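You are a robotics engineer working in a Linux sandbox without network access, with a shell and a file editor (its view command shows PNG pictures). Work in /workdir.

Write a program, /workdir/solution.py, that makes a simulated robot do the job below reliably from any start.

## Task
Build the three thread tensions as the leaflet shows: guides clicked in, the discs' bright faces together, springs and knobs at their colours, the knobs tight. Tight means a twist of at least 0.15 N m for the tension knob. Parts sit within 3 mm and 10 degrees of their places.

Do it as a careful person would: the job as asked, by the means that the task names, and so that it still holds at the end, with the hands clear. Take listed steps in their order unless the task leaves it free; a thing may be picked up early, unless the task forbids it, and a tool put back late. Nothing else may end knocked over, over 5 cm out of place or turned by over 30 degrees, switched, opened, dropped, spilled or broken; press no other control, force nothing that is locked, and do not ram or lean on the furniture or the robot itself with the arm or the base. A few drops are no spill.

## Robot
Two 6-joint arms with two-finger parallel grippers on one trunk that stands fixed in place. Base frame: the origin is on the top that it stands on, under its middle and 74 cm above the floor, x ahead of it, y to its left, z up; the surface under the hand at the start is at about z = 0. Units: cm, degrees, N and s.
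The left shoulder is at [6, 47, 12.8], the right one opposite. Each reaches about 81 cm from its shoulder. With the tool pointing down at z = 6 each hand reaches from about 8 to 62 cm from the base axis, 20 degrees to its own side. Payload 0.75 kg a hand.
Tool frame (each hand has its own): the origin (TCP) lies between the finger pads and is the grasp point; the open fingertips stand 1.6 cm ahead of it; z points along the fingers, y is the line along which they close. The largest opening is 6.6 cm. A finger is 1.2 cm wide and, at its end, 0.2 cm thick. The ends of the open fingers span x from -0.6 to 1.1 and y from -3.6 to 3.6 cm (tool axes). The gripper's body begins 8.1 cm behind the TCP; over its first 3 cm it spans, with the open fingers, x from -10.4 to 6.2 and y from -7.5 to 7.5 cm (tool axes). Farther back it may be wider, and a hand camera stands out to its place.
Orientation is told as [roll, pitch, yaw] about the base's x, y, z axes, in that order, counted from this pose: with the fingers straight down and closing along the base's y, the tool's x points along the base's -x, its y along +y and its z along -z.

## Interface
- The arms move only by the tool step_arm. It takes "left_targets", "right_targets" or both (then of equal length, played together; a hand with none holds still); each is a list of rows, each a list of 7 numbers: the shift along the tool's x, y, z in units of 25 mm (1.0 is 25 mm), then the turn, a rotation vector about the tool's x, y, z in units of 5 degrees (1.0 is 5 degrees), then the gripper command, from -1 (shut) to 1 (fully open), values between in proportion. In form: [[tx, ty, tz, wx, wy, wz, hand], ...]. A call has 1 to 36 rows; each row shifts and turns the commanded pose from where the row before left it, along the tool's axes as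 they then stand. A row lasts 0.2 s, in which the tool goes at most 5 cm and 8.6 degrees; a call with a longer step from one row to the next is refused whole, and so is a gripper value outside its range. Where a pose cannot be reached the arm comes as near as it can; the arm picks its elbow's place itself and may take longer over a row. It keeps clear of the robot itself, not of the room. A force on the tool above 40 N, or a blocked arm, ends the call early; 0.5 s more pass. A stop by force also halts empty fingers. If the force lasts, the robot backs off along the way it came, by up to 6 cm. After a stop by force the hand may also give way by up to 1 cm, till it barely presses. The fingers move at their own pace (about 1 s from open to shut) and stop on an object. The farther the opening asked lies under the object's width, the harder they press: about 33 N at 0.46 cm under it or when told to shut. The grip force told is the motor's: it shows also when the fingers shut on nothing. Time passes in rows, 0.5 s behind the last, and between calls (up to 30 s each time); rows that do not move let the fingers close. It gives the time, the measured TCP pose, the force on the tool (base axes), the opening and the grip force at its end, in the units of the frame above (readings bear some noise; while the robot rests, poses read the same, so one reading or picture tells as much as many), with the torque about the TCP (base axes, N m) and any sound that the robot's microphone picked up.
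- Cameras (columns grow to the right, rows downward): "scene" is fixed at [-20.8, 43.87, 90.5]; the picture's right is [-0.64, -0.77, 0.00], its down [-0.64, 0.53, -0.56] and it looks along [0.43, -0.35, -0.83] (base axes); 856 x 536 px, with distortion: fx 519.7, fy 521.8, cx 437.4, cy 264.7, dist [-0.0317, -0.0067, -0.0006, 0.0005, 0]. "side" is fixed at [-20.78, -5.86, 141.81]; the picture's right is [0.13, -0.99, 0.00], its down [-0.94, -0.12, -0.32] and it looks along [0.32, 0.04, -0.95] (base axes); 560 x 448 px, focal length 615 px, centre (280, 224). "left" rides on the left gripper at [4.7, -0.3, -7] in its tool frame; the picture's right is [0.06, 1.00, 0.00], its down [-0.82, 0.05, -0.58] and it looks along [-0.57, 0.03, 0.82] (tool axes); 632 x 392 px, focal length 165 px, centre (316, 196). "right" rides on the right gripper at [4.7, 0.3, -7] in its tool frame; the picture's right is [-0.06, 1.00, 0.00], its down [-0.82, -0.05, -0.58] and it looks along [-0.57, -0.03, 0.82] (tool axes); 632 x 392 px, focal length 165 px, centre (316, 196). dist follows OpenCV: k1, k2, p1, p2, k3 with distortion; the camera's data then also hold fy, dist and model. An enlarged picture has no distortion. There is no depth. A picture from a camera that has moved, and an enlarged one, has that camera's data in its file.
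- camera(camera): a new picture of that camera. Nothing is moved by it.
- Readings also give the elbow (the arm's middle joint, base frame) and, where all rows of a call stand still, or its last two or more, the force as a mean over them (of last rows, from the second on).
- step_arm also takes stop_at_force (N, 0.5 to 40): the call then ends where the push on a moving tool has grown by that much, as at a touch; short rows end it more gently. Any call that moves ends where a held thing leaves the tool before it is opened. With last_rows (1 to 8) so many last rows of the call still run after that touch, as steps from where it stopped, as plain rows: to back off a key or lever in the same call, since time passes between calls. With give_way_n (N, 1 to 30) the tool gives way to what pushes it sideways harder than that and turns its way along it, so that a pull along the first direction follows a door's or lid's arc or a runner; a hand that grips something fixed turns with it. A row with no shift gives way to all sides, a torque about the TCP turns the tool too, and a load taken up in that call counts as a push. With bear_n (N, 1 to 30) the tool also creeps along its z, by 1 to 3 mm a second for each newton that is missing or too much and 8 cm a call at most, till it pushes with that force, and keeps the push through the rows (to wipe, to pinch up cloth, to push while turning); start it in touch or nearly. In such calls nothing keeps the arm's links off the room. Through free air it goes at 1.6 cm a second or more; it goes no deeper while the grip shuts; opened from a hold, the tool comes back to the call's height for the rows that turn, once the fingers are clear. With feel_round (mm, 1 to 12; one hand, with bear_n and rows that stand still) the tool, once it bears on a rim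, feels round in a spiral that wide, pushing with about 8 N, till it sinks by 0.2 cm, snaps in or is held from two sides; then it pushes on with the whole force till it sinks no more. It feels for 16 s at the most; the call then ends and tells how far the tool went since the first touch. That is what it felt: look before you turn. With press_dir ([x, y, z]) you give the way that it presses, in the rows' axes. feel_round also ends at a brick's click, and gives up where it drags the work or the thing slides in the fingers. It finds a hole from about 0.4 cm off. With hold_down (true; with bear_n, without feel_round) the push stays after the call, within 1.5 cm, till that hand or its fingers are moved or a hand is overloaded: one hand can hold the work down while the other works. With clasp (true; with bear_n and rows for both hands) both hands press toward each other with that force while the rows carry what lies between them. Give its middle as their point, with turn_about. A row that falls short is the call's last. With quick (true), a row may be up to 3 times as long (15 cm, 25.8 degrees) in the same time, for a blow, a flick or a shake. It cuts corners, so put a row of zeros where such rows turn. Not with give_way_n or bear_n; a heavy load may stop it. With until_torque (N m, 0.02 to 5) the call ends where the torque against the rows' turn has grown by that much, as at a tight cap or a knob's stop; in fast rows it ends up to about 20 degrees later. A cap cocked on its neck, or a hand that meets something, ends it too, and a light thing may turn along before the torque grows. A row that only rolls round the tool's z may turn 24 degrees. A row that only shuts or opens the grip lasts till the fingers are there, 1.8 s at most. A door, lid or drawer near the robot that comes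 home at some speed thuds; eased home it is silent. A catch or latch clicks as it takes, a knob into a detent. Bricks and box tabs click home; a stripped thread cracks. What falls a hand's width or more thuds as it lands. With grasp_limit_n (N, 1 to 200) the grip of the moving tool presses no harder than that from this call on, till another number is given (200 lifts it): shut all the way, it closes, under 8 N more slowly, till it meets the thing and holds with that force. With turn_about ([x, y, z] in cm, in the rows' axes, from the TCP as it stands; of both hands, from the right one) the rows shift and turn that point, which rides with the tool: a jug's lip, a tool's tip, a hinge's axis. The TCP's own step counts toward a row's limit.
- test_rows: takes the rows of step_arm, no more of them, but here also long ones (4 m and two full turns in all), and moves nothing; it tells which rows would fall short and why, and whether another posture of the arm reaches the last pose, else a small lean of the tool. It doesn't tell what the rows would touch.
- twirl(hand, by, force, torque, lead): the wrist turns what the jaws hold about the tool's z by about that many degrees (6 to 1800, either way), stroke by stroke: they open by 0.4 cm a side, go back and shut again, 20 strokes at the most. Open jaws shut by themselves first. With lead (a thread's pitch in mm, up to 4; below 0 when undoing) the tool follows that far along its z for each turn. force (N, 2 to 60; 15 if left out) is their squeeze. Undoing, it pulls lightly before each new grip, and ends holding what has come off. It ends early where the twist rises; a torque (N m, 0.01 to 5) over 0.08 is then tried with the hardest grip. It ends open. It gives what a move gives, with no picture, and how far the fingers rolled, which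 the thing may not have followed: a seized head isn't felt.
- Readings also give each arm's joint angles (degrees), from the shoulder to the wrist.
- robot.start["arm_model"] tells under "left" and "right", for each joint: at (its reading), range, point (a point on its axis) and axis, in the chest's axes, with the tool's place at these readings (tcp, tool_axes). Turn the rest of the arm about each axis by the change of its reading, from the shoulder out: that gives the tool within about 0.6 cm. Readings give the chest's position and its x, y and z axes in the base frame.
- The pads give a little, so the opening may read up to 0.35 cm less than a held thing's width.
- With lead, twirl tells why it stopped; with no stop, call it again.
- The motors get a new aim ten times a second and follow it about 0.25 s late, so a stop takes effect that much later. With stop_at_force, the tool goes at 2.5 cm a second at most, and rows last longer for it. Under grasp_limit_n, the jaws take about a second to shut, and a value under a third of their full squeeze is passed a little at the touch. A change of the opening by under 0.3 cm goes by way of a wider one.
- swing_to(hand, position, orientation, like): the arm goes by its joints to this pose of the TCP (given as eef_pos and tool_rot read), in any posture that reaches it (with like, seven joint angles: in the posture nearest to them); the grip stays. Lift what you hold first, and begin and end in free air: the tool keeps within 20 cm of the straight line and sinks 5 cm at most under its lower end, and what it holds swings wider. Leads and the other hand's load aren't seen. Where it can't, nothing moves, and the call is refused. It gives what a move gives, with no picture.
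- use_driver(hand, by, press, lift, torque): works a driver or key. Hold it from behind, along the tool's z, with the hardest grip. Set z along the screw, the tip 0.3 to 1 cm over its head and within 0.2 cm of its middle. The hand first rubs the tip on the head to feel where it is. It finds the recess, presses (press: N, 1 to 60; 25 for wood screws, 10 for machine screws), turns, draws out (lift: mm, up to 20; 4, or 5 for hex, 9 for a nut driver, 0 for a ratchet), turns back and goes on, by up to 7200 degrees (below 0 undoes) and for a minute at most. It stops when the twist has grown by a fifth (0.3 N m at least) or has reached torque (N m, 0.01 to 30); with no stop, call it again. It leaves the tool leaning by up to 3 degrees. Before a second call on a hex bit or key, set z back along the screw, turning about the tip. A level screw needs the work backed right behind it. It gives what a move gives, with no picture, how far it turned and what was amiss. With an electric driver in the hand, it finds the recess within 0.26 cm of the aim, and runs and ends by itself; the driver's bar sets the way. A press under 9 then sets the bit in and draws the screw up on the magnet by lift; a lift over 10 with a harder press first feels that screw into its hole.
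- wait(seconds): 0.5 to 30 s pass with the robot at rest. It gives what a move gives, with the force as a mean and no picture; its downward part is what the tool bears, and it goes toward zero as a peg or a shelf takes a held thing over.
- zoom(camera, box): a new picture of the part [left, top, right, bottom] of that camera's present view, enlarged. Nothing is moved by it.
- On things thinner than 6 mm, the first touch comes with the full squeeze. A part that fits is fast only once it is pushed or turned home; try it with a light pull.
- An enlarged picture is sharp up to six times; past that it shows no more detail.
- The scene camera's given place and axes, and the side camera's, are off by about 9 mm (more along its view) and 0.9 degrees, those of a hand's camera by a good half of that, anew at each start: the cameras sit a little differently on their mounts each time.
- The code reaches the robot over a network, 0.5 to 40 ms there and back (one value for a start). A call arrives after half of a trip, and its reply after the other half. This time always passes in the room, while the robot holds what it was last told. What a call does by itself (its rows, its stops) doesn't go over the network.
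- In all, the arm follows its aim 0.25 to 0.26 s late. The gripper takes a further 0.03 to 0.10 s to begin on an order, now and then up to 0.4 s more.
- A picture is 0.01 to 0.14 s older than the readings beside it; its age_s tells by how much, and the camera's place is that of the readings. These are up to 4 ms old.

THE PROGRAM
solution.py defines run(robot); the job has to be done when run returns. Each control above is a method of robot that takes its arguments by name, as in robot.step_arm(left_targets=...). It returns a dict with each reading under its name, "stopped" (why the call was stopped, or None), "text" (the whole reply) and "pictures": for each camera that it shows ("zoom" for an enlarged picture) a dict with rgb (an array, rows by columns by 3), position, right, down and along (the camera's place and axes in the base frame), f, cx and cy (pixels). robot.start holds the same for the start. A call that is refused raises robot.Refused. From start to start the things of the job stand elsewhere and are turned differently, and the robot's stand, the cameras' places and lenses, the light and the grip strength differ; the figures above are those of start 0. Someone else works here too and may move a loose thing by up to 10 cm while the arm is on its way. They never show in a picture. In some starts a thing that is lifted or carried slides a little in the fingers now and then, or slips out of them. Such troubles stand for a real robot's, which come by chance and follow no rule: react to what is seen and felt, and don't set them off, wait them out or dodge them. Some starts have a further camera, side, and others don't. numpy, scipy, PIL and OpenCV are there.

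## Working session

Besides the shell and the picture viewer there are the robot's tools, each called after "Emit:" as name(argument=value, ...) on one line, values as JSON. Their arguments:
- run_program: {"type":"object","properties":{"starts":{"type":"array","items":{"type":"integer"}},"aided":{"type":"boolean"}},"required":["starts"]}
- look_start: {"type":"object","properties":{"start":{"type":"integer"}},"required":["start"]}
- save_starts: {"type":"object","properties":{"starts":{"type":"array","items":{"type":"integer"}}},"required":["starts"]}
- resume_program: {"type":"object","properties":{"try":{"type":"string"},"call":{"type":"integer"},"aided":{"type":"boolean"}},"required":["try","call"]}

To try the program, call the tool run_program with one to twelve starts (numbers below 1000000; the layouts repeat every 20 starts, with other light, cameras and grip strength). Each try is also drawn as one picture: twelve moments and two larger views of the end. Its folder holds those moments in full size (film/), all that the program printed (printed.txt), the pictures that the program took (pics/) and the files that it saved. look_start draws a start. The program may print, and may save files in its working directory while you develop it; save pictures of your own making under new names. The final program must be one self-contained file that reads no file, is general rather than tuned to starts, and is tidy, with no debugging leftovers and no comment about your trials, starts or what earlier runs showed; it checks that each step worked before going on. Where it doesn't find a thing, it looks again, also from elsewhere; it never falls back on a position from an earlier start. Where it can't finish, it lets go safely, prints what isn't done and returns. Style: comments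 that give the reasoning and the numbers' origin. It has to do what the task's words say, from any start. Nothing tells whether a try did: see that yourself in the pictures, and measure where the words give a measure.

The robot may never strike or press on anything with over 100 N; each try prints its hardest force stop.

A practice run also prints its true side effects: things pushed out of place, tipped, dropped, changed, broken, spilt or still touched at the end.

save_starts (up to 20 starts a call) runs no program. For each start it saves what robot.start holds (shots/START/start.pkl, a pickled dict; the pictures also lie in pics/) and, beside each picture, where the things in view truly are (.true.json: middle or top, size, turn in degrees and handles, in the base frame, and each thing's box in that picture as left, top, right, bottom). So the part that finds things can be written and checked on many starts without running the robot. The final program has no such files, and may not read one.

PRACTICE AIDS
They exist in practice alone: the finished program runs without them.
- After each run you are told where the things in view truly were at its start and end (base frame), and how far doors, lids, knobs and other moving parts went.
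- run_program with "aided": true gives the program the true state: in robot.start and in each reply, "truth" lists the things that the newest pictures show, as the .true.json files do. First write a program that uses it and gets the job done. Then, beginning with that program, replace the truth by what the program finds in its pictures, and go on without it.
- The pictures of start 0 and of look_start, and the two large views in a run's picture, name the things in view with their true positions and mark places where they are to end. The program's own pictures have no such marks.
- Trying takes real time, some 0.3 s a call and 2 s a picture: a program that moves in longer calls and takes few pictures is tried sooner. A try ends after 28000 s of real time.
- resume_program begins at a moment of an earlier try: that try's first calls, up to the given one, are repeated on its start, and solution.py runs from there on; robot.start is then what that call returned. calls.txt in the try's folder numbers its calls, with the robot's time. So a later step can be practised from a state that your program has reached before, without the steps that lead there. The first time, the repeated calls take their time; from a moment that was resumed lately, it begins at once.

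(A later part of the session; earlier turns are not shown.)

```bash
cd /workdir && cat dev/src/40_arm.py
```

```text
# ============================================================================ the arms
JOINTS = [0, 1, 3, 4, 5, 6]                 # the third of the seven readings is no joint
TOOL_DOWN = np.diag([-1.0, 1.0, -1.0])      # the orientation that reads as [0, 0, 0]


class Chain:
    """The arm's geometry as robot.start tells it, in the base frame."""

    def __init__(self, start, side):
        model = start["arm_model"][side]
        chest = pose(np.array(start["chest axes"]).T, start["chest position"])
        self.zero = np.radians(model["at"])[JOINTS]
        self.limits = np.radians(model["range"])[JOINTS]
        self.points = placed(chest, model["point"])[JOINTS]
        self.axes = unit(np.array(model["axis"])[JOINTS] @ chest[:3, :3].T)
        axes = Rotation.from_matrix(np.array(model["tool_axes"]).T).as_matrix()
        self.tool = chest @ pose(axes, model["tcp"])

    def rolled(self, q):
        """The last joint's angle about the tool's z; the two arms count it opposite ways."""
        return q[5] * np.sign(self.axes[5] @ self.tool[:3, 2])

    def forward(self, q):
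        """The tool's pose and its Jacobian."""
        R, p, axes, points = np.eye(3), np.zeros(3), np.empty((6, 3)), np.empty((6, 3))
        for j in range(6):
            axes[j], points[j] = R @ self.axes[j], R @ self.points[j] + p
            R = R @ turn(self.axes[j] * (q[j] - self.zero[j]))
            p = points[j] - R @ self.points[j]
        T = pose(R, p) @ self.tool
        return T, np.vstack([np.cross(axes, T[:3, 3] - points).T, axes.T])

    def backward(self, T):
        """The joint angles for a pose, with the elbow up and the wrist bent down, or None."""
        motion, axes = T @ inverse(self.tool), self.axes
        shoulder, elbow, wrist = self.points[[1, 2, 4]]
        upper, fore, span = elbow - shoulder, wrist - elbow, placed(motion, wrist) - shoulder
        lengths = np.linalg.norm([upper, fore], axis=1)
        bend = (span @ span - lengths @ lengths) / (2 * lengths.prod())
        if abs(bend) > 1:
            return None
        waist = angle_about(axes[0], upper + fore, span)
        bend = np.arccos(bend) - angle_about(axes[2], upper, fore)
        lift = angle_about(axes[1], upper + turn(bend * axes[2]) @ fore,
                           turn(-waist * axes[0]) @ span)
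        # What is left of the rotation is the wrist's: a roll, a pitch and a roll.
        pitch = angle_about(axes[4], axes[3], axes[5])
        frame = np.c_[axes[3], axes[4], np.cross(axes[3], axes[4])]
        rest = ((turn(waist * axes[0]) @ turn((lift + bend) * axes[1]) @ frame).T
                @ motion[:3, :3] @ turn(pitch * axes[4]) @ frame)
        turns = Rotation.from_matrix(rest).as_euler("XYX") - (0, pitch, 0)
        return wrapped(self.zero + np.r_[waist, lift, bend, turns])

    def cramped(self, T, q):
        """Whether the robot would stop short of this posture to keep clear of itself."""
        links = np.linspace(self.points[1], placed(T @ inverse(self.tool), self.points[4]), 30)
        by_the_pole = np.hypot(*links.T[:2]).min() < 5
        # A folded arm has no room for the long side of the gripper's body.
        return by_the_pole or (q[2] > 135 * DEG and abs(q[5]) > 145 * DEG)


def solve_joints(forward, goal, q):
    """The joint angles next to q that give this pose, or None."""
    for _ in range(30):
        T, J = forward(q)
        step = np.linalg.solve(J.T @ J + 1e-6 * np.eye(6), J.T @ gap(T, goal))
        q = q + step * min(1, 0.5 / (abs(step).max() + 1e-12))
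        if abs(step).max() < 1e-4:
            return q if abs(gap(T, goal)).max() < 0.05 else None
    return None


class Calibration:
    """A Kalman filter for what lies between the joint readings and the true poses.

    Its state: an offset and a sag for each joint, the base's pose in the board's frame, the
    camera's pose on the tool, and a small rest that holds only near the last picture.
    """
    REST = np.r_[[0.05] * 3, [0.12 * DEG] * 3]      # what offsets and sag leave unexplained

    def __init__(self, chain, mount):
        self.chain, self.mount, self.base = chain, mount, np.eye(4)
        self.offset, self.sag, self.rest = np.zeros((3, 6))
        # The spreads are those that the robot's description gives.
        self.P = np.diag(np.r_[np.array([1, 1, 1, 2.5, 1.5, 3]) * DEG, [0.5 * DEG] * 6,
                               2, 2, 0.2, 0.15 * DEG, 0.15 * DEG, 5 * DEG,
                               [0.4] * 3, [0.5 * DEG] * 3, self.REST] ** 2)

    def forward(self, q):
        """The true pose of the tool and its Jacobian."""
        T, J = self.chain.forward(q + self.offset + self.sag * self.load(q))
        return nudged(self.base @ T, self.rest), both(self.base[:3, :3]) @ J

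    def load(self, q):
        """The lever of the hand's weight on each joint, in half metres."""
        return self.chain.forward(q)[1][2] / 50

    def travel(self, distance):
        keep = np.exp(-distance / 10)
        self.rest = self.rest * keep
        self.P[24:] *= keep
        self.P[:, 24:] *= keep
        self.P[24:, 24:] += (1 - keep ** 2) * np.diag(self.REST ** 2)

    def correct(self, view, H, marks, least):
        before, doubt = view.camera, H @ self.P @ H.T
        information = locate_camera(view, marks, doubt, least)
        if information is None:
            return False
        x = self.P @ H.T @ np.linalg.solve(doubt, gap(before, view.camera))
        gain = np.linalg.solve(np.eye(6) + information @ doubt, information)
        self.P = self.P - self.P @ H.T @ (gain + gain.T) / 2 @ H @ self.P
        self.offset, self.sag = self.offset + x[:6], self.sag + x[6:12]
        self.base, self.mount = nudged(self.base, x[12:18]), nudged(self.mount, x[18:24])
        self.rest = self.rest + x[24:]
        return True

    def see_fingers(self, view):
        """Corrects the camera's mount from a view whose frame is the tool's."""
        return self.correct(view, np.eye(30)[18:24], finger_marks, 36)

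    def see_board(self, view, q):
        """Corrects everything from a view taken at the joint readings q."""
        tool, J = self.forward(q)
        to_eye = lever(view.eye - tool[:3, 3])
        H = np.hstack([to_eye @ J, to_eye @ J * self.load(q), lever(view.eye - self.base[:3, 3]),
                       both(tool[:3, :3]), to_eye])
        if not self.correct(view, H, board_marks, 30):
            return False
        # The filter is linear; the rest takes up what that misses after a large correction.
        view.tool = view.camera @ inverse(self.mount)
        self.rest = self.rest + gap(self.forward(q)[0], view.tool)
        return True


class Friction:
    """Learns how far each joint stays from its command.

    A joint ends at command + bias + droop * load - play * (its direction of travel).
    """
    PLAY = np.array([0.32, 0.75, 0.47, 0.3, 0.15, 0.55]) * DEG      # from slow ramps up and down
    JITTER = np.array([0.08, 0.14, 0.17, 0.15, 0.22, 0.2]) * DEG    # scatter of a single move

    def __init__(self):
        self.x = np.c_[np.zeros((6, 2)), self.PLAY]
        self.P = np.array([np.diag([1.5 * DEG, 2 * DEG, 0.2 * play]) ** 2 for play in self.PLAY])

    def lag(self, load, way):
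        return (self.x * np.c_[np.ones(6), load, -way]).sum(1)

    def unsettle(self, spread):
        self.P[:, 0, 0] += spread ** 2

    def learn(self, load, way, miss, travel):
        self.unsettle(0.03 * DEG + 0.01 * travel)
        h = np.c_[np.ones(6), load, -way]
        Ph = np.einsum("jab,jb->ja", self.P, h)
        gain = Ph / ((Ph * h).sum(1) + self.JITTER ** 2)[:, None]
        self.x += gain * np.clip(miss, -1.5 * DEG, 1.5 * DEG)[:, None]
        self.P -= gain[:, :, None] * Ph[:, None, :]


class Arm:
    """One arm with its hand and camera, moved by true poses in the board's frame."""

    def __init__(self, robot, side):
        self.robot, self.side = robot, side
        self.chain, self.friction = Chain(robot.start, side), Friction()
        self.picture, self.balance = robot.start["pictures"][side], np.ones(3)
        self.q = self.chain.zero
        self.calibration = Calibration(self.chain, None)
        self.take(robot.start)
        self.command, self.adrift, self.grip = self.read, True, FULL_OPENING
        self.told_mount = inverse(self.read) @ camera_pose(self.picture)
        self.calibration.mount = self.told_mount

    def take(self, reply):
        """Takes over the readings of a reply."""
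        self.reply, self.opening = reply, reply[self.side + "_opening"]
        R = Rotation.from_euler("xyz", reply[self.side + "_tool_rot"], degrees=True).as_matrix()
        self.note(pose(R @ TOOL_DOWN, reply[self.side + "_eef_pos"]),
                  np.radians(reply[self.side + "_joint angles"])[JOINTS])

    def note(self, read, near):
        # The pose is told more finely than the joint angles, so these are reckoned from it.
        q = solve_joints(self.chain.forward, read, near)
        q = near if q is None else q
        self.calibration.travel(0.3 + 25 * abs(q - self.q).max())
        self.read, self.q = read, q

    @property
    def tool(self):
        return self.calibration.forward(self.q)[0]

    @property
    def shoulder(self):
        return placed(self.calibration.base, self.chain.points[1])

    # ------------------------------------------------------------------ looking
    def snap(self, at=None, zoom=1):
        """A picture, enlarged round the point `at` if asked, with the poses as believed."""
        if zoom == 1:
            picture = self.robot.camera(camera=self.side)["pictures"][self.side]
        else:
            whole = self.view_of(self.picture)
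            size = np.round(whole.size / zoom)
            corner = np.round(np.clip(whole.pixels(at) - size / 2, 0, whole.size - size))
            box = [int(v) for v in np.r_[corner, corner + size]]
            picture = self.robot.zoom(camera=self.side, box=box)["pictures"]["zoom"]
        self.note(camera_pose(picture) @ inverse(self.told_mount), self.q)
        return self.view_of(picture)

    def view_of(self, picture):
        tool = self.tool
        return View(picture, self.balance, tool @ self.calibration.mount, tool, self.opening)

    def look(self, at=None, zoom=1):
        """As snap; whatever the picture shows of the board corrects the poses."""
        view = self.snap(at, zoom)
        view.located = self.calibration.see_board(view, self.q)
        return view

    def look_at_fingers(self):
        view = self.snap(placed(self.tool, (0.3, 0, 1)), 3.5)
        view.camera, view.tool = self.calibration.mount, np.eye(4)
        return self.calibration.see_fingers(view)

    # ------------------------------------------------------------------ moving
    def joints_for(self, goal):
        """Joint readings that give a true pose, to a fraction of a degree, or None."""
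        goal = inverse(self.calibration.base) @ goal
        q = self.chain.backward(goal)
        if q is None or self.chain.cramped(goal, q):
            return None
        # A stretched elbow or a straight wrist would turn small moves into large ones.
        if q[2] < 27 * DEG or q[4] < 20 * DEG or abs(q[3]) > 95 * DEG:
            return None
        q = q - self.calibration.offset - self.calibration.sag * self.calibration.load(q)
        room = np.minimum(q - self.chain.limits[:, 0], self.chain.limits[:, 1] - q)
        return q if room.min() > 5 * DEG else None

    def foot_room(self, q, opening):
        """The room of the fingertips and of the gripper's body from the arm's own foot.

        The robot stops short where one of them is used up; test_rows gave the distances.
        """
        points = [[(0, y * opening / 2, z) for y in (-1, 0, 1)] for z in (0, -8)]
        tips, body = placed(self.chain.forward(q)[0], points) - self.chain.points[1] * (1, 1, 0)
        return np.array([np.hypot(*tips.T[:2]).min() - 12.3,
                         np.linalg.norm(body - 2.5 * EZ, axis=1).min() - 16.8])

    def play(self, rows, **options):
        """Plays rows of steps in the tool's axes; tells whether all of them ran."""
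        rows = np.c_[np.array(rows) / np.repeat([2.5, 5 * DEG], 3),
                     np.full(len(rows), 2 * self.grip / FULL_OPENING - 1)].round(7).tolist()
        for first in range(0, len(rows), 36):
            targets = {self.side + "_targets": rows[first:first + 36]}
            self.take(self.robot.step_arm(**targets, **options))
            if self.reply["stopped"] or "bear_n" in options or "out of reach" in self.reply["text"]:
                self.adrift = True          # the robot has moved the command by itself
                break
        return not self.reply["stopped"]

    def anchor(self):
        """Gives the command as a whole pose, so that it is known again."""
        lag = self.friction.lag(self.calibration.load(self.q), np.zeros(6))
        self.command = self.chain.forward(self.q - lag)[0]
        angles = Rotation.from_matrix(self.command[:3, :3] @ TOOL_DOWN).as_euler("xyz", True)
        with contextlib.suppress(self.robot.Refused):       # then it is tried before the next move
            self.take(self.robot.swing_to(hand=self.side, position=self.command[:3, 3].tolist(),
                                          orientation=angles.tolist(),
                                          like=self.reply[self.side + "_joint angles"]))
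            self.adrift = False

    def follow(self, path, learn=True, **options):
        """Leads the joints through a list of readings, commanding beyond their friction."""
        if self.adrift:
            self.anchor()
        start, last, commands, rows = self.q, self.q, [], []
        for q in path:
            load, way = self.calibration.load(q), np.clip((q - last) / (0.1 * DEG), -1, 1)
            commands.append(q - self.friction.lag(load, way))
            last = q
        # A joint left at the edge of its play creeps on, so the last row takes the pull off.
        for q in commands + [commands[-1], last - self.friction.lag(load, 0.3 * way)]:
            step = gap(self.command, self.chain.forward(q)[0])
            parts = int(max(np.linalg.norm(step[:3]) / 4.9, np.linalg.norm(step[3:]) / 0.148)) + 1
            for _ in range(parts):      # a row may go 5 cm and 8.6 degrees
                rows.append(both(self.command[:3, :3].T) @ step / parts)
                self.command = nudged(self.command, step / parts)
        if not self.play(rows, **options):
            if options:
                return False
            raise Setback(f"the {self.side} arm was stopped: {self.reply['stopped']}")
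        if learn and not self.adrift:
            self.friction.learn(load, way, self.q - last, abs(last - start)[:5].max())
        return True

    def go(self, *goals, pace=2.0, learn=True, **options):
        """Goes in straight lines, `pace` cm a row, slowing toward the end.

        In touch with something, a miss tells nothing of the friction: learn must be off.
        """
        path, q, here = [], self.q, self.tool
        for goal in goals:
            step = gap(here, goal)
            rows = int(max(np.linalg.norm(step[:3]) / pace, np.linalg.norm(step[3:]) / 0.14)) + 1
            shares = np.arange(1, rows + 1) / rows
            if goal is goals[-1] and np.linalg.norm(step[:3]) > 0.6 * rows:
                shares = np.r_[shares[:-1], 1 - 0.25 / rows, 1]
            for share in shares:
                q = solve_joints(self.calibration.forward, nudged(here, share * step), q)
                if q is None:
                    raise Setback("the way leads out of the arm's reach")
                path.append(q)
            here = goal
        return self.follow(path, learn, **options)

    def settle(self, goal, tolerance):
        """Goes to a pose again and again till it is met sideways; a move scatters by 1 mm.

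        Returns False if something holds the hand back.
        """
        friction, misses = copy.deepcopy(self.friction), []
        for _ in range(10):
            self.go(goal, pace=1.0)
            miss = gap(goal, self.tool)[:3]
            if np.hypot(*miss[:2]) < tolerance and abs(miss[2]) < 0.12:
                break
            misses.append(max(np.hypot(*miss[:2]), miss[2]))
            if len(misses) > 2 and min(misses[-3:]) > 0.28 and np.ptp(misses[-3:]) < 0.08:
                self.friction = friction        # taken for friction, it would be pushed ever harder
                return False
            tolerance *= 1.05
        return True

    def roll(self, angle):
        """Turns the wrist alone; such a row may go 24 degrees."""
        count = int(abs(angle) / (23 * DEG)) + 1
        self.command = self.command @ pose(turn(angle * EZ))
        self.play([np.r_[0, 0, 0, 0, 0, angle / count]] * count)

    def set_grip(self, opening, **options):
        self.grip = float(np.clip(opening, 0, FULL_OPENING))
        self.play([np.zeros(6)], **options)
```

```bash
cd /workdir && cat dev/src/50_plan.py dev/src/70_job.py
```

```text
# ============================================================================ planning
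PAD = np.array([0.28, 0, TIP_Z - 0.45])     # where on the pads a part is held
SPARE = 1.3                                 # the open fingers are this much wider than the part
HOVER = 3.0                                 # a part is looked at from this far above its grip


def leaflet_steps():
    """(kind, its pose when built in, the post's colour) in the leaflet's order."""
    steps = [(GUIDE, pose(turn(np.pi / 2 * EZ), (SLOT_X, y, 4.5)), post)
             for post, y in POST_Y.items()]
    floor = BOSS_TOP
    for layer in (BRIGHT_DISC, DARK_DISC, SEAT, SPRINGS, KNOBS):
        for post, y in POST_Y.items():
            kind = layer[post] if isinstance(layer, dict) else layer
            steps.append((kind, pose(p=(0, y, floor + kind.half)), post))
        floor += 2 * kind.half
    return steps


class Bench:
    """What is known to stand on the table, and what is left to do."""

    def __init__(self):
        PLATE[:] = np.eye(4)
        self.robot, self.loose, self.built, self.steps = [], [], [], leaflet_steps()
        self.fast = False           # whether the part of the present step has clicked or is tight
        self.lost_at = {}           # by name, where a part was last before it went missing
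        self.mirages = []           # where a close look has shown a supposed part to be none

    def note_plate(self, T):
        """Takes the plate to be at this pose, if that is further off than pictures scatter."""
        motion = T @ inverse(PLATE)
        if np.linalg.norm(placed(motion, posts()) - posts(), axis=1).max() > 0.15:
            print('plate moved', gap(PLATE, T) / U)  # DEV
            for moved in [PLATE, *(step[1] for step in self.steps), *(p.pose for p in self.built)]:
                moved[:] = motion @ moved

    def fixtures(self):
        """As pillars: the robot, the posts with their bosses, and what has been built."""
        stacks = [(x, y, radius, top) for x, y, _ in posts()
                  for radius, top in ((0.35, POST_TOP), (1.1, BOSS_TOP))]
        return [*self.robot, *stacks, *(row for part in self.built for row in part.pillars())]

    def pillars(self, but=None):
        pegs = [(x, y, 0.6, PEG_Z + 0.6) for spots in PEGS.values() for x, y in spots
                if but is None or apart(but.place, (x, y, 0)) > 0.5]
        parts = [row for part in self.loose if part is not but for row in part.pillars()]
        return np.array(self.fixtures() + pegs + parts)

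    def take_in(self, view):
        """Replaces what was known of the middle of a view by what the view shows."""
        wanted = [kind for kind in KINDS if any(kind.name == step[0].name for step in self.steps)]
        seen = [part for part in parts_in(view, wanted, self.fixtures())
                if part.place[0] < LEAFLET_X and view.shows(part.place, 20)
                and (part.likeness > 0.75 or apart(part.place, self.mirages) > 1.5)
                # The plate's print looks like many things; only a lost part can be there.
                and (not part.on_plate or part.kind.name in self.lost_at)]
        for part in self.loose:
            in_view = view.shows(part.place, 45) and not view.behind_fingers(part.place, 0.6)
            if not in_view and apart(part.place, [other.place for other in seen]) > 1:
                seen.append(part)
        self.loose = seen

    def free_spots(self, arms):
        """Level spots with room for the fingers, those that both arms reach best first."""
        spots = level_grid(24, 1, 0).reshape(-1, 3)
        x, y, radius, top = self.pillars().T
        room = np.hypot(spots[:, :1] - x, spots[:, 1:2] - y) - radius - np.where(top > 10, 8, 3.5)
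        spots = spots[(room.min(1) > 0) & (abs(beside_blocks(spots)).min(1) > 3)
                      & (ground(spots) <= MAT_Z) & (spots[:, 0] < LEAFLET_X - 9)
                      & (spots[:, 0] > arms[0].shoulder[0] - 3)]
        reach = np.max([apart(spots, arm.shoulder) for arm in arms], 0)
        chosen = []
        for spot in spots[np.argsort(reach)]:
            if len(chosen) < 12 and apart(spot, chosen) > 6:
                chosen.append(spot)
        return chosen


def holds(kind):
    """The poses in the tool's frame in which a part can be held: from above, leaning, sideways."""
    handle = 0.65 * EZ if kind is GUIDE else np.zeros(3)        # a guide's head, over its collar
    for side in (0, 90) if kind is GUIDE else (0,):
        for lean in range(-180, 180, 10):
            R = turn(lean * DEG * EY) @ TOOL_DOWN @ turn(side * DEG * EZ)
            yield pose(R, PAD - R @ handle)


def width(kind, hold):
    return 0.5 if kind is GUIDE and abs(hold[1, 1]) > 0.7 else 2 * kind.radius


def stances(arm, kind, poses, hold, pillars, rise):
    """The ways to have the hand round a part at one of these poses, best first.

    Each is (cost, the part's pose, the tool's pose).  The hand must be able to come down
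    from `rise` above.  It keeps its tips off the ground, but they must reach round the part.
    """
    tools = np.array(poses) @ inverse(hold)
    level = (tools[:, 2, 2] < -np.cos(62 * DEG)) & (abs(tools[:, 2, 1]) < 0.3)
    if not level.any():
        return []
    poses, tools = np.array(poses)[level], tools[level]
    hand = hand_points(width(kind, hold) + SPARE, width(kind, hold) + 0.4)
    lifts = np.zeros(len(tools))
    for _ in range(3):
        lift = np.maximum(0, -clearance(tools, hand, pillars[:1])[0])
        tools[:, 2, 3] += lift
        lifts += lift
    surfaces, things = clearance(tools, hand, pillars)
    bite = (([(x, 0, TIP_Z) for x in TIP_X] - PAD) @ -tools[:, 2, :3].T).max(0) - lifts
    found = []
    for i in np.flatnonzero((bite > 0.12) & (surfaces > -0.02) & (things > -0.15)):
        q, low = arm.joints_for(raised(tools[i], rise)), arm.joints_for(tools[i])
        if q is not None and low is not None:
            lean = np.arccos(min(1, -tools[i, 2, 2]))
            cost = ((lean / (30 * DEG)) ** 2 + 2 * lifts[i] + 3 * abs(tools[i, 2, 1])
                    + 4 * np.exp(-things[i] / 0.3) + 2 * np.exp(-(q[2] / DEG - 27) / 10)
                    + 5 * np.exp(-arm.foot_room(low, width(kind, hold) + SPARE)).sum()
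                    + 0.02 * q[5] ** 2 + 0.1 * abs(q[5] - arm.q[5]))
            found.append((cost, poses[i], tools[i]))
    return sorted(found, key=lambda stance: stance[0])


def entry_height(kind, target):
    """How far above its place a part is when it meets the mouth of its slot or its post."""
    return (PLATE_Z if kind is GUIDE else POST_TOP) + kind.half - target[2, 3]


def build_stances(arm, bench, kind, hold, target):
    """The ways to build in a part that is held so."""
    # A guide is pressed in by its broad faces, and a knob is turned by an upright wrist.
    if (-hold[2, 2] < np.cos({"knob": 12, "guide": 47}.get(kind.name, 35) * DEG)
            or (kind is GUIDE and width(kind, hold) > 1)):
        return []
    rise, pillars = entry_height(kind, target) + 1.5, bench.pillars()
    if kind.name == "knob" and arm.joints_for(raised(target @ pose(TOOL_DOWN), rise + 2)) is None:
        return []
    pillars = pillars[np.hypot(*(pillars[:, :2] - target[:2, 3]).T) > 0.1]      # not its own stack
    return stances(arm, kind, kind.alike(target), hold, pillars, rise)


def rest_stances(arm, bench, kind, hold, spot, tilt):
    """The ways to set a held part down at a spot, tilted by this much about the closing line."""
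    # To turn a disc over, the hand leans so far that its body needs some room under it.
    poses, room = [], 0.24 * max(0, tilt - 94) * (kind.name == "disc")
    for yaw, sign in itertools.product(range(0, 360, 20), (1, -1) if tilt else (1,)):
        R = turn(yaw * DEG * EZ) @ turn(sign * tilt * DEG * hold[1, :3])
        poses.append(pose(R, spot + (rest_height(kind, R, spot) + room) * EZ))
    pillars = bench.pillars()
    found = stances(arm, kind, poses, hold, pillars, HOVER)
    if 60 < tilt < 120 and kind.name != "disc":
        # A part left lying must lie so that a slanting hand can take it and stand it up.
        slanting = [other for other in holds(kind) if -0.8 < other[2, 2] < -0.4
                    and found and rest_stances(arm, bench, kind, other, spot, 0)]
        found = (stance for stance in found if any(
            stances(arm, kind, kind.alike(stance[1]), other, pillars, HOVER) for other in slanting))
    return list(itertools.islice(found, 1))


def grips(arms, bench, part):
    """For each arm and way of holding the best grip on a part: (cost, arm, hold, tool's pose)."""
    found, poses, pillars = [], part.kind.alike(part.pose), bench.pillars(part)
    for arm, hold in itertools.product(arms, holds(part.kind)):
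        for cost, T, tool in stances(arm, part.kind, poses, hold, pillars, HOVER)[:1]:
            found.append((cost, arm, inverse(tool) @ T, tool))
    return sorted(found, key=lambda grip: grip[0])


def rest_tilts(kind):
    """The tilts at which a part is set down, in the order of their use.

    A knob or a spring let go at up to 30 degrees rocks upright, and the flat parts fall
    flat from more than that.  A guide would topple, so it is stood or laid.
    """
    flat = (0, 30, 50)
    return {"guide": (0, 96), "disc": flat, "seat": flat}.get(kind.name, (0, 15, 30, 90, 105))


def plan(arms, bench, part, kind, target):
    """How to take a part: the arm, its pose, and the tilts for setting it down, if need be.

    A part that no arm can build in as it lies is first stood where both arms reach it.
    """
    options = grips(arms, bench, part)
    ways = [(cost + stance[0], arm, tool) for cost, arm, hold, tool in options
            for stance in build_stances(arm, bench, kind, hold, target)[:1]]
    if ways and part.kind is kind:
        return *min(ways, key=lambda way: way[0])[1:], None
    spots = bench.free_spots(arms)
    # A disc set on its rim, leaning past the vertical, falls onto its other face.
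    tilts = (100, 110) * (part.kind is not kind) + rest_tilts(kind)
    for tilt, spot in itertools.product(tilts, spots):
        ways = [(cost + stance[0], arm, tool) for cost, arm, hold, tool in options
                for stance in rest_stances(arm, bench, kind, hold, spot, tilt)[:1]]
        if ways:
            return *min(ways, key=lambda way: way[0])[1:], tilt
    part.likeness = 0
    raise Setback(f"no hand can get at the {part.kind}")


def plan_to_finish(arms, bench, part, target):
    """How to take a part that is half way in: the arm, its pose, and the part's pose at the end."""
    ways = [(cost, arm, end, tool) for arm in arms for hold in holds(part.kind)
            for cost, end, tool in build_stances(arm, bench, part.kind, hold, target)[:1]]
    if not ways:
        raise Setback(f"no hand can get at the {part.kind}")
    _, arm, end, tool = min(ways, key=lambda way: way[0])
    return arm, shifted(tool, part.place - end[:3, 3]), end


# ============================================================================ the job
class Job:
    """Works through the leaflet's steps with whichever arm suits each part."""

    def __init__(self, robot):
        self.bench = Bench()
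        self.arms = [Worker(robot, side, self.bench) for side in ("left", "right")]
        self.searches = 0

    def use(self, arm):
        """The arms work one at a time; the other waits on its own side."""
        for other in self.arms:
            if other is not arm:
                other.park()
        arm.parked = False
        return arm

    def nearest(self, point):
        """The arm at work if its camera gets near the point, else the nearer one."""
        reach = [apart(point, arm.shoulder) for arm in self.arms]
        reach = [0 if r < 66 and not arm.parked else r for r, arm in zip(reach, self.arms)]
        return self.use(self.arms[np.argmin(reach)])

    def get_ready(self):
        """Each arm finds the board and looks over the parts on its own side."""
        for arm in self.arms:
            arm.get_ready()
        for arm in self.arms:
            self.use(arm).find_board()
            for x in (4, -9):
                arm.survey(np.array([x, 23.0 * arm.sign, 0]), 0)

    def find(self, kind):
        """The loose parts to choose the next from; the table is searched if one is missing."""
        def same(other):
            return other is kind or other.name == kind.name == "disc"

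        needed = [step[0] for step in self.bench.steps if same(step[0])]
        side = 1 if kind.name in ("disc", "seat") else -1
        near = self.bench.lost_at.get(kind.name, np.array([-3.0, 23 * side, 0]))
        spots = [np.array([x, y, 0.0]) for x in (-20, -9, 4, 14) for y in range(-45, 46, 18)]
        for count, spot in enumerate([near, near] + sorted(spots, key=lambda s: apart(s, near))):
            parts = [part for part in self.bench.loose if same(part.kind)]
            # One that is hidden by its fellows shows up once they are gone.
            if len(parts) >= len(needed) or (count > 5 and kind in [part.kind for part in parts]):
                break
            self.searches += 1
            with contextlib.suppress(Setback):
                self.nearest(spot).survey(spot, wrapped(2.4 * self.searches) / 2)
        parts = [part for part in self.bench.loose if same(part.kind)]
        others = [part for part in parts if part.kind is not kind]
        parts = [part for part in parts if part.kind is kind]
        # A disc that has come to lie on its other face is turned over at once.
        if len(parts) < needed.count(kind) and len(others) > len(needed) - needed.count(kind):
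            return others
        if not parts:
            self.bench.mirages = []
            raise Setback(f"no {kind} is to be seen on the table")
        return parts

    def fetch(self, kind, target):
        """Gets a part into a hand that can build it in."""
        def order(part):        # strays first, since they stand in the way of the others
            distance = apart(part.place, target[:3, 3])
            return not part.on_plate, part.at_home, not part.upright, distance

        for _ in range(10):
            part = min(self.find(kind), key=order)
            as_kept = part.at_home or (kind.name == "knob" and part.upright and not part.on_plate)
            if kind is GUIDE or not as_kept or part.likeness < 0.75:
                part = self.nearest(part.place).inspect(part)
                if part is None:
                    continue
            arm, tool, tilt = plan(self.arms, self.bench, part, kind, target)
            print('plan', part.kind, part.place, part.pose[:3, 2], part.likeness, arm.side, tool[:3, 2], tilt)  # DEV
            well_held = self.use(arm).take_hold(part, tool)
            self.bench.loose.remove(part)
            arm.go(raised(arm.tool, HOVER), pace=0.6)
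            if well_held and tilt is None:
                return arm
            arm.set_down(self.bench.free_spots(self.arms), (tilt or 0, *rest_tilts(kind)))
        raise Setback(f"no {kind} could be taken the right way up")

    def free_hands(self):
        """After a setback: what is still held is set down, and the hand goes up."""
        for arm in self.arms:
            if not arm.parked:
                with contextlib.suppress(Setback):
                    if not arm.held:
                        arm.set_grip(max(arm.grip, 2))
                    arm.go(raised(arm.tool, np.clip(12 - arm.tool[2, 3], 0, HOVER)), pace=1.0)
                if arm.held:
                    with contextlib.suppress(Setback):
                        arm.set_down(self.bench.free_spots(self.arms), rest_tilts(arm.held))
                if arm.held:
                    with contextlib.suppress(Setback):
                        arm.lay_down_here()

    def check(self, kind, target):
        """Whether the part is seen at its place; one that is only half way in is brought home."""
        for _ in range(3):
            part = self.nearest(target[:3, 3]).seen_at(kind, target)
            if part is None:
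                return False
            if part.place[2] < target[2, 3] + 0.25 and (
                    self.bench.fast or kind.name not in ("guide", "knob")):
                return True
            arm, tool, end = plan_to_finish(self.arms, self.bench, part, target)
            self.use(arm).take_hold(part, tool)
            if not arm.bring_home(end):
                break
        raise Setback(f"the {kind} does not go all the way in")

    def do_step(self, kind, target):
        """Builds in one part, anew after each setback; tells if it was seen at its place."""
        self.bench.fast = False
        for attempt in range(8):
            try:
                # A part that slipped out over its post may have fallen into place.
                if not (attempt and self.check(kind, target)):
                    self.fetch(kind, target).build_in(target)
                    if not self.check(kind, target):
                        self.bench.lost_at[kind.name] = target[:3, 3]
                        raise Setback(f"the {kind} is not seen at its place")
                self.bench.built.append(Part(kind, target))
                return True
            except Setback as setback:
                print(f"Trying again: {setback}.")
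                self.free_hands()
        return False


def run(robot):
    job = Job(robot)
    steps = job.bench.steps
    try:
        job.get_ready()
        print([(str(p.kind), p.place.round(1).tolist(), round(float(p.likeness), 2)) for p in job.bench.loose])  # DEV
        while steps and job.do_step(*steps[0][:2]):
            steps.pop(0)
    except (Setback, robot.Refused) as trouble:
        print(f"Giving up: {trouble}.")
        with contextlib.suppress(robot.Refused):
            job.free_hands()
    for arm in job.arms:
        with contextlib.suppress(Setback, robot.Refused):
            arm.park()
    for kind, _, post in steps:
        print(f"Not done: the {kind} of the {post} tension.")
    if not steps:
        print("The three tensions are built.")
```

```bash
cd /workdir && cat dev/src/60_skills.py
```

```text
# ============================================================================ the hand's skills
class Worker(Arm):
    """An arm that finds its way round the bench, and takes, carries and builds in parts."""

    def __init__(self, robot, side, bench):
        super().__init__(robot, side)
        self.bench, self.sign = bench, 1 if side == "left" else -1
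        self.held = self.hold = None        # the kind in the fingers, and its pose in the tool
        self.parked, self.chance = False, np.random.default_rng(0)

    def down_at(self, x, y, z):
        """The tool pointing down at a place in the base frame; y counts toward its own side."""
        return self.calibration.base @ pose(TOOL_DOWN, (x, self.sign * y, z))

    def play(self, rows, **options):
        """As Arm.play, listening for a guide's snap and feeling for a lost part."""
        done = super().play(rows, **options)
        self.bench.fast |= self.held is GUIDE and "snap" in self.reply["text"]
        if self.held and self.opening < 0.6 * width(self.held, self.hold):
            kind, self.held = self.held, None
            self.bench.lost_at[kind.name] = self.tool[:3, 3]
            raise Setback(f"the {kind} slipped out of the fingers")
        return done

    # ------------------------------------------------------------------ getting about
    def get_ready(self):
        """Goes to its own side, clear of the board, and learns where its camera sits."""
        self.go(self.down_at(24, 47, 26), pace=3)
        self.parked = True
        for opening in (2, FULL_OPENING):
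            self.set_grip(opening)
            self.look_at_fingers()

    def find_board(self):
        """Looks down on the table, from one outlook after another, till the board is found."""
        outlooks = (21, 8, 0, 0), (22, 12, 35, 8), (22, 14, 0, 12), (20, 20, 20, -6)
        for x, y, inward, lean in outlooks:
            R = turn(-self.sign * inward * DEG * EZ) @ turn(-lean * DEG * EY)
            self.go(nudged(self.down_at(x, y, 33), np.r_[0, 0, 0, rotvec_of(R)]), pace=3)
            picture = self.robot.camera(camera=self.side)["pictures"][self.side]
            self.balance = white_balance(picture)
            board = spot_board(self.view_of(picture))
            if board is None:
                continue
            before = copy.copy(self.calibration)
            self.calibration.base = inverse(board)
            self.look()
            if self.look(PLATE_Z * EZ, 2).located:
                break
            self.calibration = before
        else:
            raise Setback(f"the {self.side} hand cannot find the board")
        # Pictures from other postures tell the joints' offsets from the board's place.
        for y, yaw in ((7, 0), (20, 80)):
            self.bench.robot = robot_pillars(self.calibration.base)
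            self.gaze(np.array([2.0, self.sign * y, PLATE_Z]), 19, -self.sign * yaw * DEG)
            self.look()

    def park(self):
        if not self.parked:
            self.travel(self.down_at(24, 47, 26))
            self.parked = True

    def bulk(self, opening):
        """As hand_points, with the part that is held."""
        points, wanted = hand_points(opening)
        load = placed(self.hold, self.held.corners) if self.held else np.zeros((0, 3))
        return np.vstack([points, load]), np.r_[wanted, np.zeros(len(load))]

    def arc(self, start, end, opening, attempts):
        """Joint readings, row by row, along an arc that clears everything, or None."""
        bulk = self.bulk(max(self.opening, opening or 0))
        pillars, (lowest, highest) = self.bench.pillars(), self.chain.limits.T
        levers = np.array([55, 55, 40, 25, 28, 30])     # cm that the hand moves per radian

        def curve(bends, count):
            t = np.linspace(0, 1, count)[:, None]
            t = t / 2 + (1 - np.cos(np.pi * t)) / 4     # slow at both ends
            return (start + (end - start) * t * t * (3 - 2 * t)
                    + 3 * t * (1 - t) * (bends[0] * (1 - t) + bends[1] * t))

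        # Leaning the shoulder back lifts the hand; if no lift does, ever wider arcs are tried.
        for attempt in range(attempts):
            bends = attempt // 8 * self.chance.normal(size=(2, 6)) * DEG * (3, 2, 4, 0, 2, 8)
            bends[:, 1] -= attempt % 8 * 5 * DEG
            length = np.linalg.norm(np.diff(curve(bends, 20), axis=0) * levers, axis=1).sum()
            path = curve(bends, int(length / 1.5) + 5)
            if ((path[1:] < lowest) | (path[1:] > highest)).any():
                continue
            tools = np.array([self.calibration.forward(q)[0] for q in path])
            room = clearance(tools, bulk, pillars).min(0)
            # Under way the hand strays by up to a cm; near the ends it is slow and exact.
            needed = np.min([room[i] - 0.25 + 0.15 * apart(tools[:, :3, 3], tools[i, :3, 3])
                             for i in (0, -1)], 0)
            if (room > np.minimum(needed, 1.5)).all():
                return curve(bends, int(length / 2.8) + 5)[1:]
        return None

    def travel(self, goal, opening=None):
        """Goes to a pose by the joints; the fingers take a new opening once they have room."""
        end = self.joints_for(goal)
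        end = end if end is None else solve_joints(self.calibration.forward, goal, end)
        if end is None:
            raise Setback("a pose is out of the arm's reach")
        legs = [self.arc(self.q, end, opening, 32)]
        if legs[0] is None:     # between the pole and the leaflet the wrist has no room to roll
            aside = self.joints_for(self.down_at(19, 24, 16))[:5]
            stops = [self.q, np.r_[aside, self.q[5]], np.r_[aside, end[5]], end]
            legs = [self.arc(a, b, opening, 120) for a, b in zip(stops, stops[1:])]
        if any(leg is None for leg in legs):
            raise Setback("there is no clear way for the hand")
        path = np.vstack(legs)
        if opening not in (None, self.grip):
            tools = [self.calibration.forward(q)[0] for q in [self.q, *path[:-1]]]
            sweep = hand_points(*np.linspace(self.opening, opening, 6))
            room = clearance(tools, sweep, self.bench.pillars()).min(0)
            first = np.argmax(room >= min(0.5, room.max()))
            if first:
                self.follow(path[:first])
            self.grip, path = opening, path[first:]
        self.follow(path)

    def gaze(self, point, distance, yaw=None, unlike=()):
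        """Brings the camera to look at a point, if need be from another side than before."""
        hand, pillars, options = hand_points(FULL_OPENING), self.bench.pillars(), []
        slant = (8 if distance > 22 else 20) * DEG      # far views must pass above the fingers
        ahead = self.calibration.mount[:3, 3] + distance * (turn(-slant * EY) @ EZ)
        for angle, lean in itertools.product(np.arange(-180, 180, 15) * DEG, (12, -5, 30, 45)):
            R = turn(angle * EZ) @ turn(-lean * DEG * EY) @ TOOL_DOWN
            tool = pose(R, point - R @ ahead)
            q = self.joints_for(tool)
            if q is None or clearance(tool, hand, pillars).min() < 1.5:
                continue
            sight = placed(tool, self.calibration.mount[:3, 3]) - point
            cost = abs(q - self.q).sum() / 2 if yaw is None else abs(wrapped(angle - yaw))
            cost += abs(lean - 12) / 15 + 3 * hidden(point, sight, pillars)
            cost += sum(8 * max(0, 0.6 - angle_between(sight, view.eye - point)) for view in unlike)
            options.append((cost, tool))
        if not options:
            raise Setback("the camera cannot get near enough")
        best = min(options, key=lambda option: option[0])[1]
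        self.travel(best, None if self.held else FULL_OPENING)

    def look_at_plate(self):
        """A wide look from over the plate; False if the hand had to go and find it anew."""
        view = self.snap()
        seen = near = plate_pose(view, PLATE)
        if near is None:
            self.gaze(placed(PLATE, PLATE_Z * EZ), 32, 0)
            view = self.snap()
            seen = plate_pose(view, spot_board(view))
        if seen is None:
            raise Setback("the plate is not to be seen")
        self.bench.note_plate(seen)
        self.calibration.see_board(view, self.q)
        return near is not None

    # ------------------------------------------------------------------ loose parts
    def survey(self, point, yaw=None):
        point = point * (1, 1, 0) + MAT_Z * EZ
        self.gaze(point, 26, yaw)
        self.bench.take_in(self.look(point, 2.5))

    def inspect(self, part):
        """Measures a part from two sides; None if it is not there."""
        bench, views = self.bench, []
        for _ in range(2):
            self.gaze(part.place, 18, unlike=views)
            self.look()
            views.append(self.look(part.place, 4))
        bench.loose.remove(part)
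        taken = [other.place for other in bench.loose + bench.built]
        seen = search(views, part.kind, [part.place], 1.5, taken)
        print('inspected', part.kind, part.place, part.likeness, seen.place, seen.likeness)  # DEV
        if seen.credible:
            bench.loose.append(seen)
            return seen
        bench.mirages.append(part.place)
        if not 0 < part.likeness < 0.75:        # it was there, so it has been moved
            bench.lost_at[part.kind.name] = part.place
        return None

    def side_step(self, tool, opening):
        """Where the hand must come down for a grip: right by its foot the arm won't sink."""
        q = self.joints_for(tool)
        if q is None or self.foot_room(q, opening).min() > 0.7:
            return np.zeros(3)
        way = unit(np.cross(tool[:3, 1], EZ))
        return 1.5 * way * np.sign(way @ (tool[:3, 3] - self.shoulder))

    def take_hold(self, part, tool):
        """Looks at a part once more from just above and grips it; tells if it is held as meant."""
        kind = part.kind
        expected = width(kind, inverse(tool) @ part.pose)
        aside = self.side_step(tool, expected + SPARE)
        self.travel(shifted(tool, aside + HOVER * EZ), expected + SPARE)
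        self.look()
        view = self.look(part.place, 3)
        T = fit_pose([view], kind, part.pose, spread=(0.3, 0.3, 0.02, 0.01, 0.01, 0.1),
                     reaches=(0.35, 0.2, 0.12, 0.07))
        print('hover', kind, gap(part.pose, T) / U, likeness([view], kind, T, True))  # DEV
        if not Part(kind, T, likeness([view], kind, T, any_colour=True) + 0.08).credible:
            part.likeness = 0
            raise Setback(f"the {kind} does not lie as it did")
        tool = T @ inverse(part.pose) @ tool
        if not self.settle(shifted(tool, aside + min(HOVER, kind.half + 1) * EZ), 0.15):
            part.likeness = 0
            raise Setback(f"the hand does not get down to the {kind}")
        if aside.any():
            self.go(shifted(tool, aside), pace=0.6, learn=False)
        aim = tool
        for _ in range(4):
            self.go(aim, pace=0.6, learn=False)
            miss = gap(self.tool, tool)[:3]
            if abs(miss).max() < 0.11:
                break
            aim = shifted(aim, np.clip(miss / 2, -0.1, 0.1))
        print('at grip', gap(tool, self.tool) / U)  # DEV
        # A spring is open wire, so it is squeezed no harder than it needs.
        self.set_grip(0, grasp_limit_n=15 if kind.name == "spring" else 200)
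        print('gripped', self.opening, expected, gap(tool, self.tool) / U)  # DEV
        if abs(self.opening - expected + 0.08) > 0.25:      # the pads give by 0.08
            part.likeness = 0
            self.set_grip(expected + SPARE)
            raise Setback(f"the fingers missed the {kind}")
        # The pads have centred the part and turned it square to them.
        hold = min((inverse(self.tool) @ other for other in kind.alike(T)), key=lambda H: H[2, 2])
        if kind is GUIDE:
            across = hold[:3, np.argmax(abs(hold[1, :2]))]
        else:
            across = EY - hold[1, 2] * hold[:3, 2]
        R = swing(across * np.sign(across[1]), EY) @ hold[:3, :3]
        self.held, self.hold = kind, pose(R, hold[:3, 3] * (1, 0, 1))
        return np.linalg.norm(miss) < 0.4

    def measure_hold(self):
        """Looks how the part sits in the fingers now; it may have slid or swung."""
        view = self.look(placed(self.tool, self.hold[:3, 3]), 4)
        axes = both(view.tool[:3, :3])

        def fit(step, spread):
            T = fit_pose([view], self.held, view.tool @ nudged(self.hold, np.array(step)),
                         axes @ np.diag(np.square(spread)) @ axes.T)
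            merit = likeness([view], self.held, T, any_colour=True)
            if self.held.name == "spring":      # any coil could pass for its end
                merit -= spill(view, self.held, T)
            return merit, inverse(view.tool) @ T

        merit, hold = fit(np.zeros(6), (0.06, 0.02, 0.02, 0.005, 0.01, 0.01))
        print('hold', self.hold[:3, 3], gap(self.hold, hold) / U, merit)  # DEV
        slid = max((fit((x, 0, z, 0, swung * DEG, 0), (0.2, 0.02, 0.2, 0.01, 0.15, 0.01))
                    for x in (-0.3, 0, 0.3) for z in (0, 0.3) for swung in (-25, 0, 25)),
                   key=lambda fitted: fitted[0])
        print('slid', gap(self.hold, slid[1]) / U, slid[0])  # DEV
        if slid[0] > merit + 0.08 and self.held is not GUIDE:   # edge on, a guide shows too little
            merit, hold = slid
        change, self.hold = gap(self.hold, hold), hold
        return np.linalg.norm(change[3:])

    def let_go(self, rise):
        self.held = None
        self.set_grip(self.opening + SPARE)
        self.go(raised(self.tool, rise), pace=1.0)

    def set_down(self, spots, tilts):
        """Sets the held part down on a free spot and looks how it came to rest."""
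        kind = self.held
        for tilt, spot in itertools.product(tilts, spots):
            for _, T, tool in rest_stances(self, self.bench, kind, self.hold, spot, tilt)[:1]:
                self.travel(raised(tool, 2))
                self.look()
                if self.measure_hold() < 20 * DEG:
                    tool = T @ inverse(self.hold)
                self.settle(raised(tool, 0.5), 0.3)
                self.go(raised(tool, -0.05), pace=0.2, learn=False)
                print('set down', gap(tool, self.tool) / U)  # DEV
                self.let_go(HOVER)
                self.bench.loose.append(Part(kind, T, 0))
                self.survey(spot)
                if apart(spot, [part.place for part in self.bench.loose]) > 3:
                    self.bench.lost_at[kind.name] = spot
                return
        raise Setback(f"there is no free spot for the {kind}")

    def lay_down_here(self):
        """The last resort: the held part is lowered as far as there is room, and let go."""
        tools = [raised(self.tool, -depth) for depth in np.arange(0, self.tool[2, 3], 0.2)]
        room = clearance(tools, self.bulk(self.opening + SPARE), self.bench.pillars()).min(0)
        self.go(tools[np.argmax(room < 0.2)], pace=0.6, learn=False)
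        self.bench.lost_at[self.held.name] = self.tool[:3, 3]
        self.let_go(HOVER)

    # ------------------------------------------------------------------ building in
    def height_over(self, T):
        """How far the held part is above a pose."""
        return (self.tool @ self.hold)[2, 3] - T[2, 3]

    def astray(self, T):
        """Whether the held part is further beside a pose than its post would let it be."""
        return apart((self.tool @ self.hold)[:3, 3], T[:3, 3]) > 0.42

    def bring_over(self, target):
        """Carries the held part to just above its post or slot.

        Returns the pose that it is to end in, turned as suits the hand.
        """
        for _ in range(3):
            options = build_stances(self, self.bench, self.held, self.hold, target)
            if not options:
                break
            if self.held.name == "knob":
                options.sort(key=lambda way: -self.free_turn(way[2], self.joints_for(way[2]), 1))
            end = options[0][1]
            spin = inverse(target) @ end
            self.travel(raised(end, entry_height(self.held, end) + 1.2) @ inverse(self.hold))
            if self.look_at_plate() and self.measure_hold() < 5 * DEG:
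                return target @ spin
        raise Setback(f"the {self.held} sits askew in the fingers")

    def enter(self, end):
        """Feels the held part into the mouth of its slot or onto its post; tells if it is in.

        The push is only half a cm, some 4 N: more would swing a disc out of the fingers.
        """
        # A guide sticks in its slot's chamfer; the others must pass that of the post.
        depth = 0.1 if self.held is GUIDE else 0.3
        mouth = raised(end, entry_height(self.held, end))
        aim = mouth @ inverse(self.hold)
        if not self.settle(raised(aim, 0.3), 0.06):
            raise Setback(f"something is in the way of the {self.held}")
        push = raised(aim, -0.55)
        for radius in (0, 0.12, 0.18, 0.25):
            ring = [shifted(push, step) for step in circle(radius, 0, 6) if radius]
            self.go(*ring, push, pace=0.3 + 4 * radius, learn=False)
            print('enter', self.height_over(mouth), gap(aim, self.tool) / U)  # DEV
            if self.height_over(mouth) < -depth:
                return not self.astray(mouth)
            if self.height_over(mouth) < -0.1:      # the chamfer has it and will centre it
                push = raised(push, -0.12)
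            else:
                push = shifted(push, gap(self.tool, aim)[:3] * (0.7, 0.7, 0))
        return False

    def build_in(self, target):
        """Puts the held part in its place; if it catches, it is lifted and measured again."""
        for _ in range(2 if self.held is GUIDE else 3):
            end = self.bring_over(target)
            # A guide may have slid unseen; the press feels for the slot by itself.
            if (self.enter(end) or self.held is GUIDE) and self.bring_home(end):
                return
            self.go(raised(self.tool, entry_height(self.held, end) + 1.2 - self.height_over(end)),
                    pace=0.6, learn=False)
        raise Setback(f"the {self.held} does not go in")

    def bring_home(self, end):
        """Takes a part that is in the mouth the rest of the way, and lets go if it gets there."""
        rise = max(entry_height(self.held, end) + 2, 4.5)       # the tips end above the posts
        skills = {"guide": self.click_in, "knob": self.screw_down}
        try:
            home = skills.get(self.held.name, self.slide_down)(end)
        except Setback:         # the part may be fast by now, and lifting it would lift the plate
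            self.let_go(rise)
            raise
        if home:
            self.let_go(rise)
        return home

    def slide_down(self, end):
        """The part is let go a little above its place, before the fingertips meet the stack."""
        for height in (0.25, 0.1, 0):
            self.go(raised(end, height) @ inverse(self.hold), pace=0.4, learn=False)
            print('lowered', self.height_over(end), gap(end @ inverse(self.hold), self.tool) / U)  # DEV
            if self.height_over(end) < 0.5 or self.astray(end):
                break
        return self.height_over(end) < 1.0 and not self.astray(end)

    def click_in(self, end):
        """Presses a guide down; tells if it is in its slot.  Only a snap counts as clicked in."""
        if not self.bench.fast:
            down = self.tool[:3, :3].T @ -EZ
            self.play([np.zeros(6)] * 6, bear_n=20, feel_round=3, press_dir=down.tolist())
        print('pressed', self.height_over(end), self.bench.fast)  # DEV
        return self.bench.fast or self.height_over(end) < 0.7

    def free_turn(self, tool, q, way):
        """How far the wrist can roll from a pose: in one call, and with room left to tighten."""
        most = np.clip(140 * DEG - way * self.chain.rolled(q), 0.01, 261 * DEG)
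        angles = np.arange(0, most, 4 * DEG)
        tools = [tool @ pose(turn(way * angle * EZ)) for angle in angles]
        room = clearance(tools, hand_points(FULL_OPENING), self.bench.robot)[1]
        return angles[np.cumprod(room >= min(0, room[0])).sum() - 1]

    def twist(self):
        return abs(np.array(self.reply[self.side + "_moment"]) @ self.read[:3, 2])

    def stroke(self, middle):
        """Turns the held knob about its post as far as the wrist goes; tells if it is tight."""
        R = (self.tool @ self.hold)[:3, :3]
        R, arc = swing(R[:, 2], EZ) @ R, self.free_turn(self.tool, self.q, 1)
        goals = [pose(turn(-angle * EZ) @ R, middle) @ inverse(self.hold)
                 for angle in np.linspace(0, arc, int(arc / 0.138) + 2)[1:]]
        goals = list(itertools.takewhile(lambda goal: self.joints_for(goal) is not None, goals))
        if not goals or self.go(*goals, learn=False, until_torque=0.15):
            return False
        # The wrist's friction reads as up to 0.15 N m, so 0.4 is well over the 0.15 asked for.
        for _ in range(15):
            print('tighten', self.q[5] / DEG, self.twist(), self.opening)  # DEV
            if self.twist() >= 0.4 or self.chain.rolled(self.q) > 166 * DEG:
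                break
            self.roll(4 * DEG)
        return self.twist() >= 0.36

    def regrip(self, middle):
        """Opens the fingers round a knob, rolls the wrist back and grips it square."""
        kind, self.held = self.held, None
        self.set_grip(2 * kind.radius + 1.7)
        self.hold = pose(TOOL_DOWN, PAD - (0.08, 0, 0.1))

        def square():
            R = swing(self.tool[:3, 2], -EZ) @ self.tool[:3, :3]
            return pose(R, middle - R @ self.hold[:3, 3])

        if self.adrift or (abs(gap(self.tool, square())) > np.repeat([0.25, 2 * DEG], 3)).any():
            self.go(square(), learn=False)
        self.roll(-self.free_turn(self.tool, self.q, -1))
        self.settle(square(), 0.12)
        self.set_grip(0)
        self.held = kind

    def screw_down(self, end):
        """Turns a knob down its post, stroke by stroke, till it is tight: some six turns."""
        # The knob rests 0.42 below the post's top, and its thread has a pitch of 0.1.
        height = min(entry_height(self.held, end) - 0.42, self.height_over(end) + 0.1)
        turns = 0
        for count in range(50):
            start = self.chain.rolled(self.q)
            tight = self.stroke(end[:3, 3] + (height - (0.05 if count else 0.4)) * EZ)
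            print('stroke', count, (self.chain.rolled(self.q) - start) / DEG, self.height_over(end), self.twist(), self.opening)  # DEV
            if tight:
                self.bench.fast = True
                return True
            turned = (self.chain.rolled(self.q) - start) / (2 * np.pi)
            turns, height = turns + turned, max(0, height - 0.1 * turned)
            if turns > 12:
                break
            self.regrip(end[:3, 3] + height * EZ)
        raise Setback(f"the {self.held} does not get tight")

    def seen_at(self, kind, target):
        """The part as a picture shows it in its slot or on its post, at any height, or None."""
        views = []
        for _ in range(2):
            self.gaze(target[:3, 3], 17, unlike=views)
            self.look_at_plate()
            views, parts = [self.look(target[:3, 3], 4)], []
            for height in np.arange(0, entry_height(kind, target) - 0.1, 0.2):
                T = fit_pose(views, kind, raised(target, height),
                             (0.04, 0.04, 0.08, 0.01, 0.01, 0.02), (0.12, 0.07))
                parts.append(Part(kind, T, likeness(views, kind, T)))
            print('built?', kind, np.array([p.likeness for p in parts[::-1]]))  # DEV
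            # A mirroring guide shows about half of its outline, an empty place a quarter of it.
            least = 0.36
            if kind is BRIGHT_DISC:         # it must fit clearly better than the bare boss does
                T = fit_pose(views, BOSS, raised(target, -target[2, 3]),
                             (0.04, 0.04, 0.01, 1e-3, 1e-3, 1e-3), (0.07,))
                least = max(0.48, 0.13 + likeness(views, BOSS, T))
            if max(part.likeness for part in parts) > least:
                return max(parts, key=lambda part: part.likeness + 0.08 * (part is parts[0]))
        return None
```

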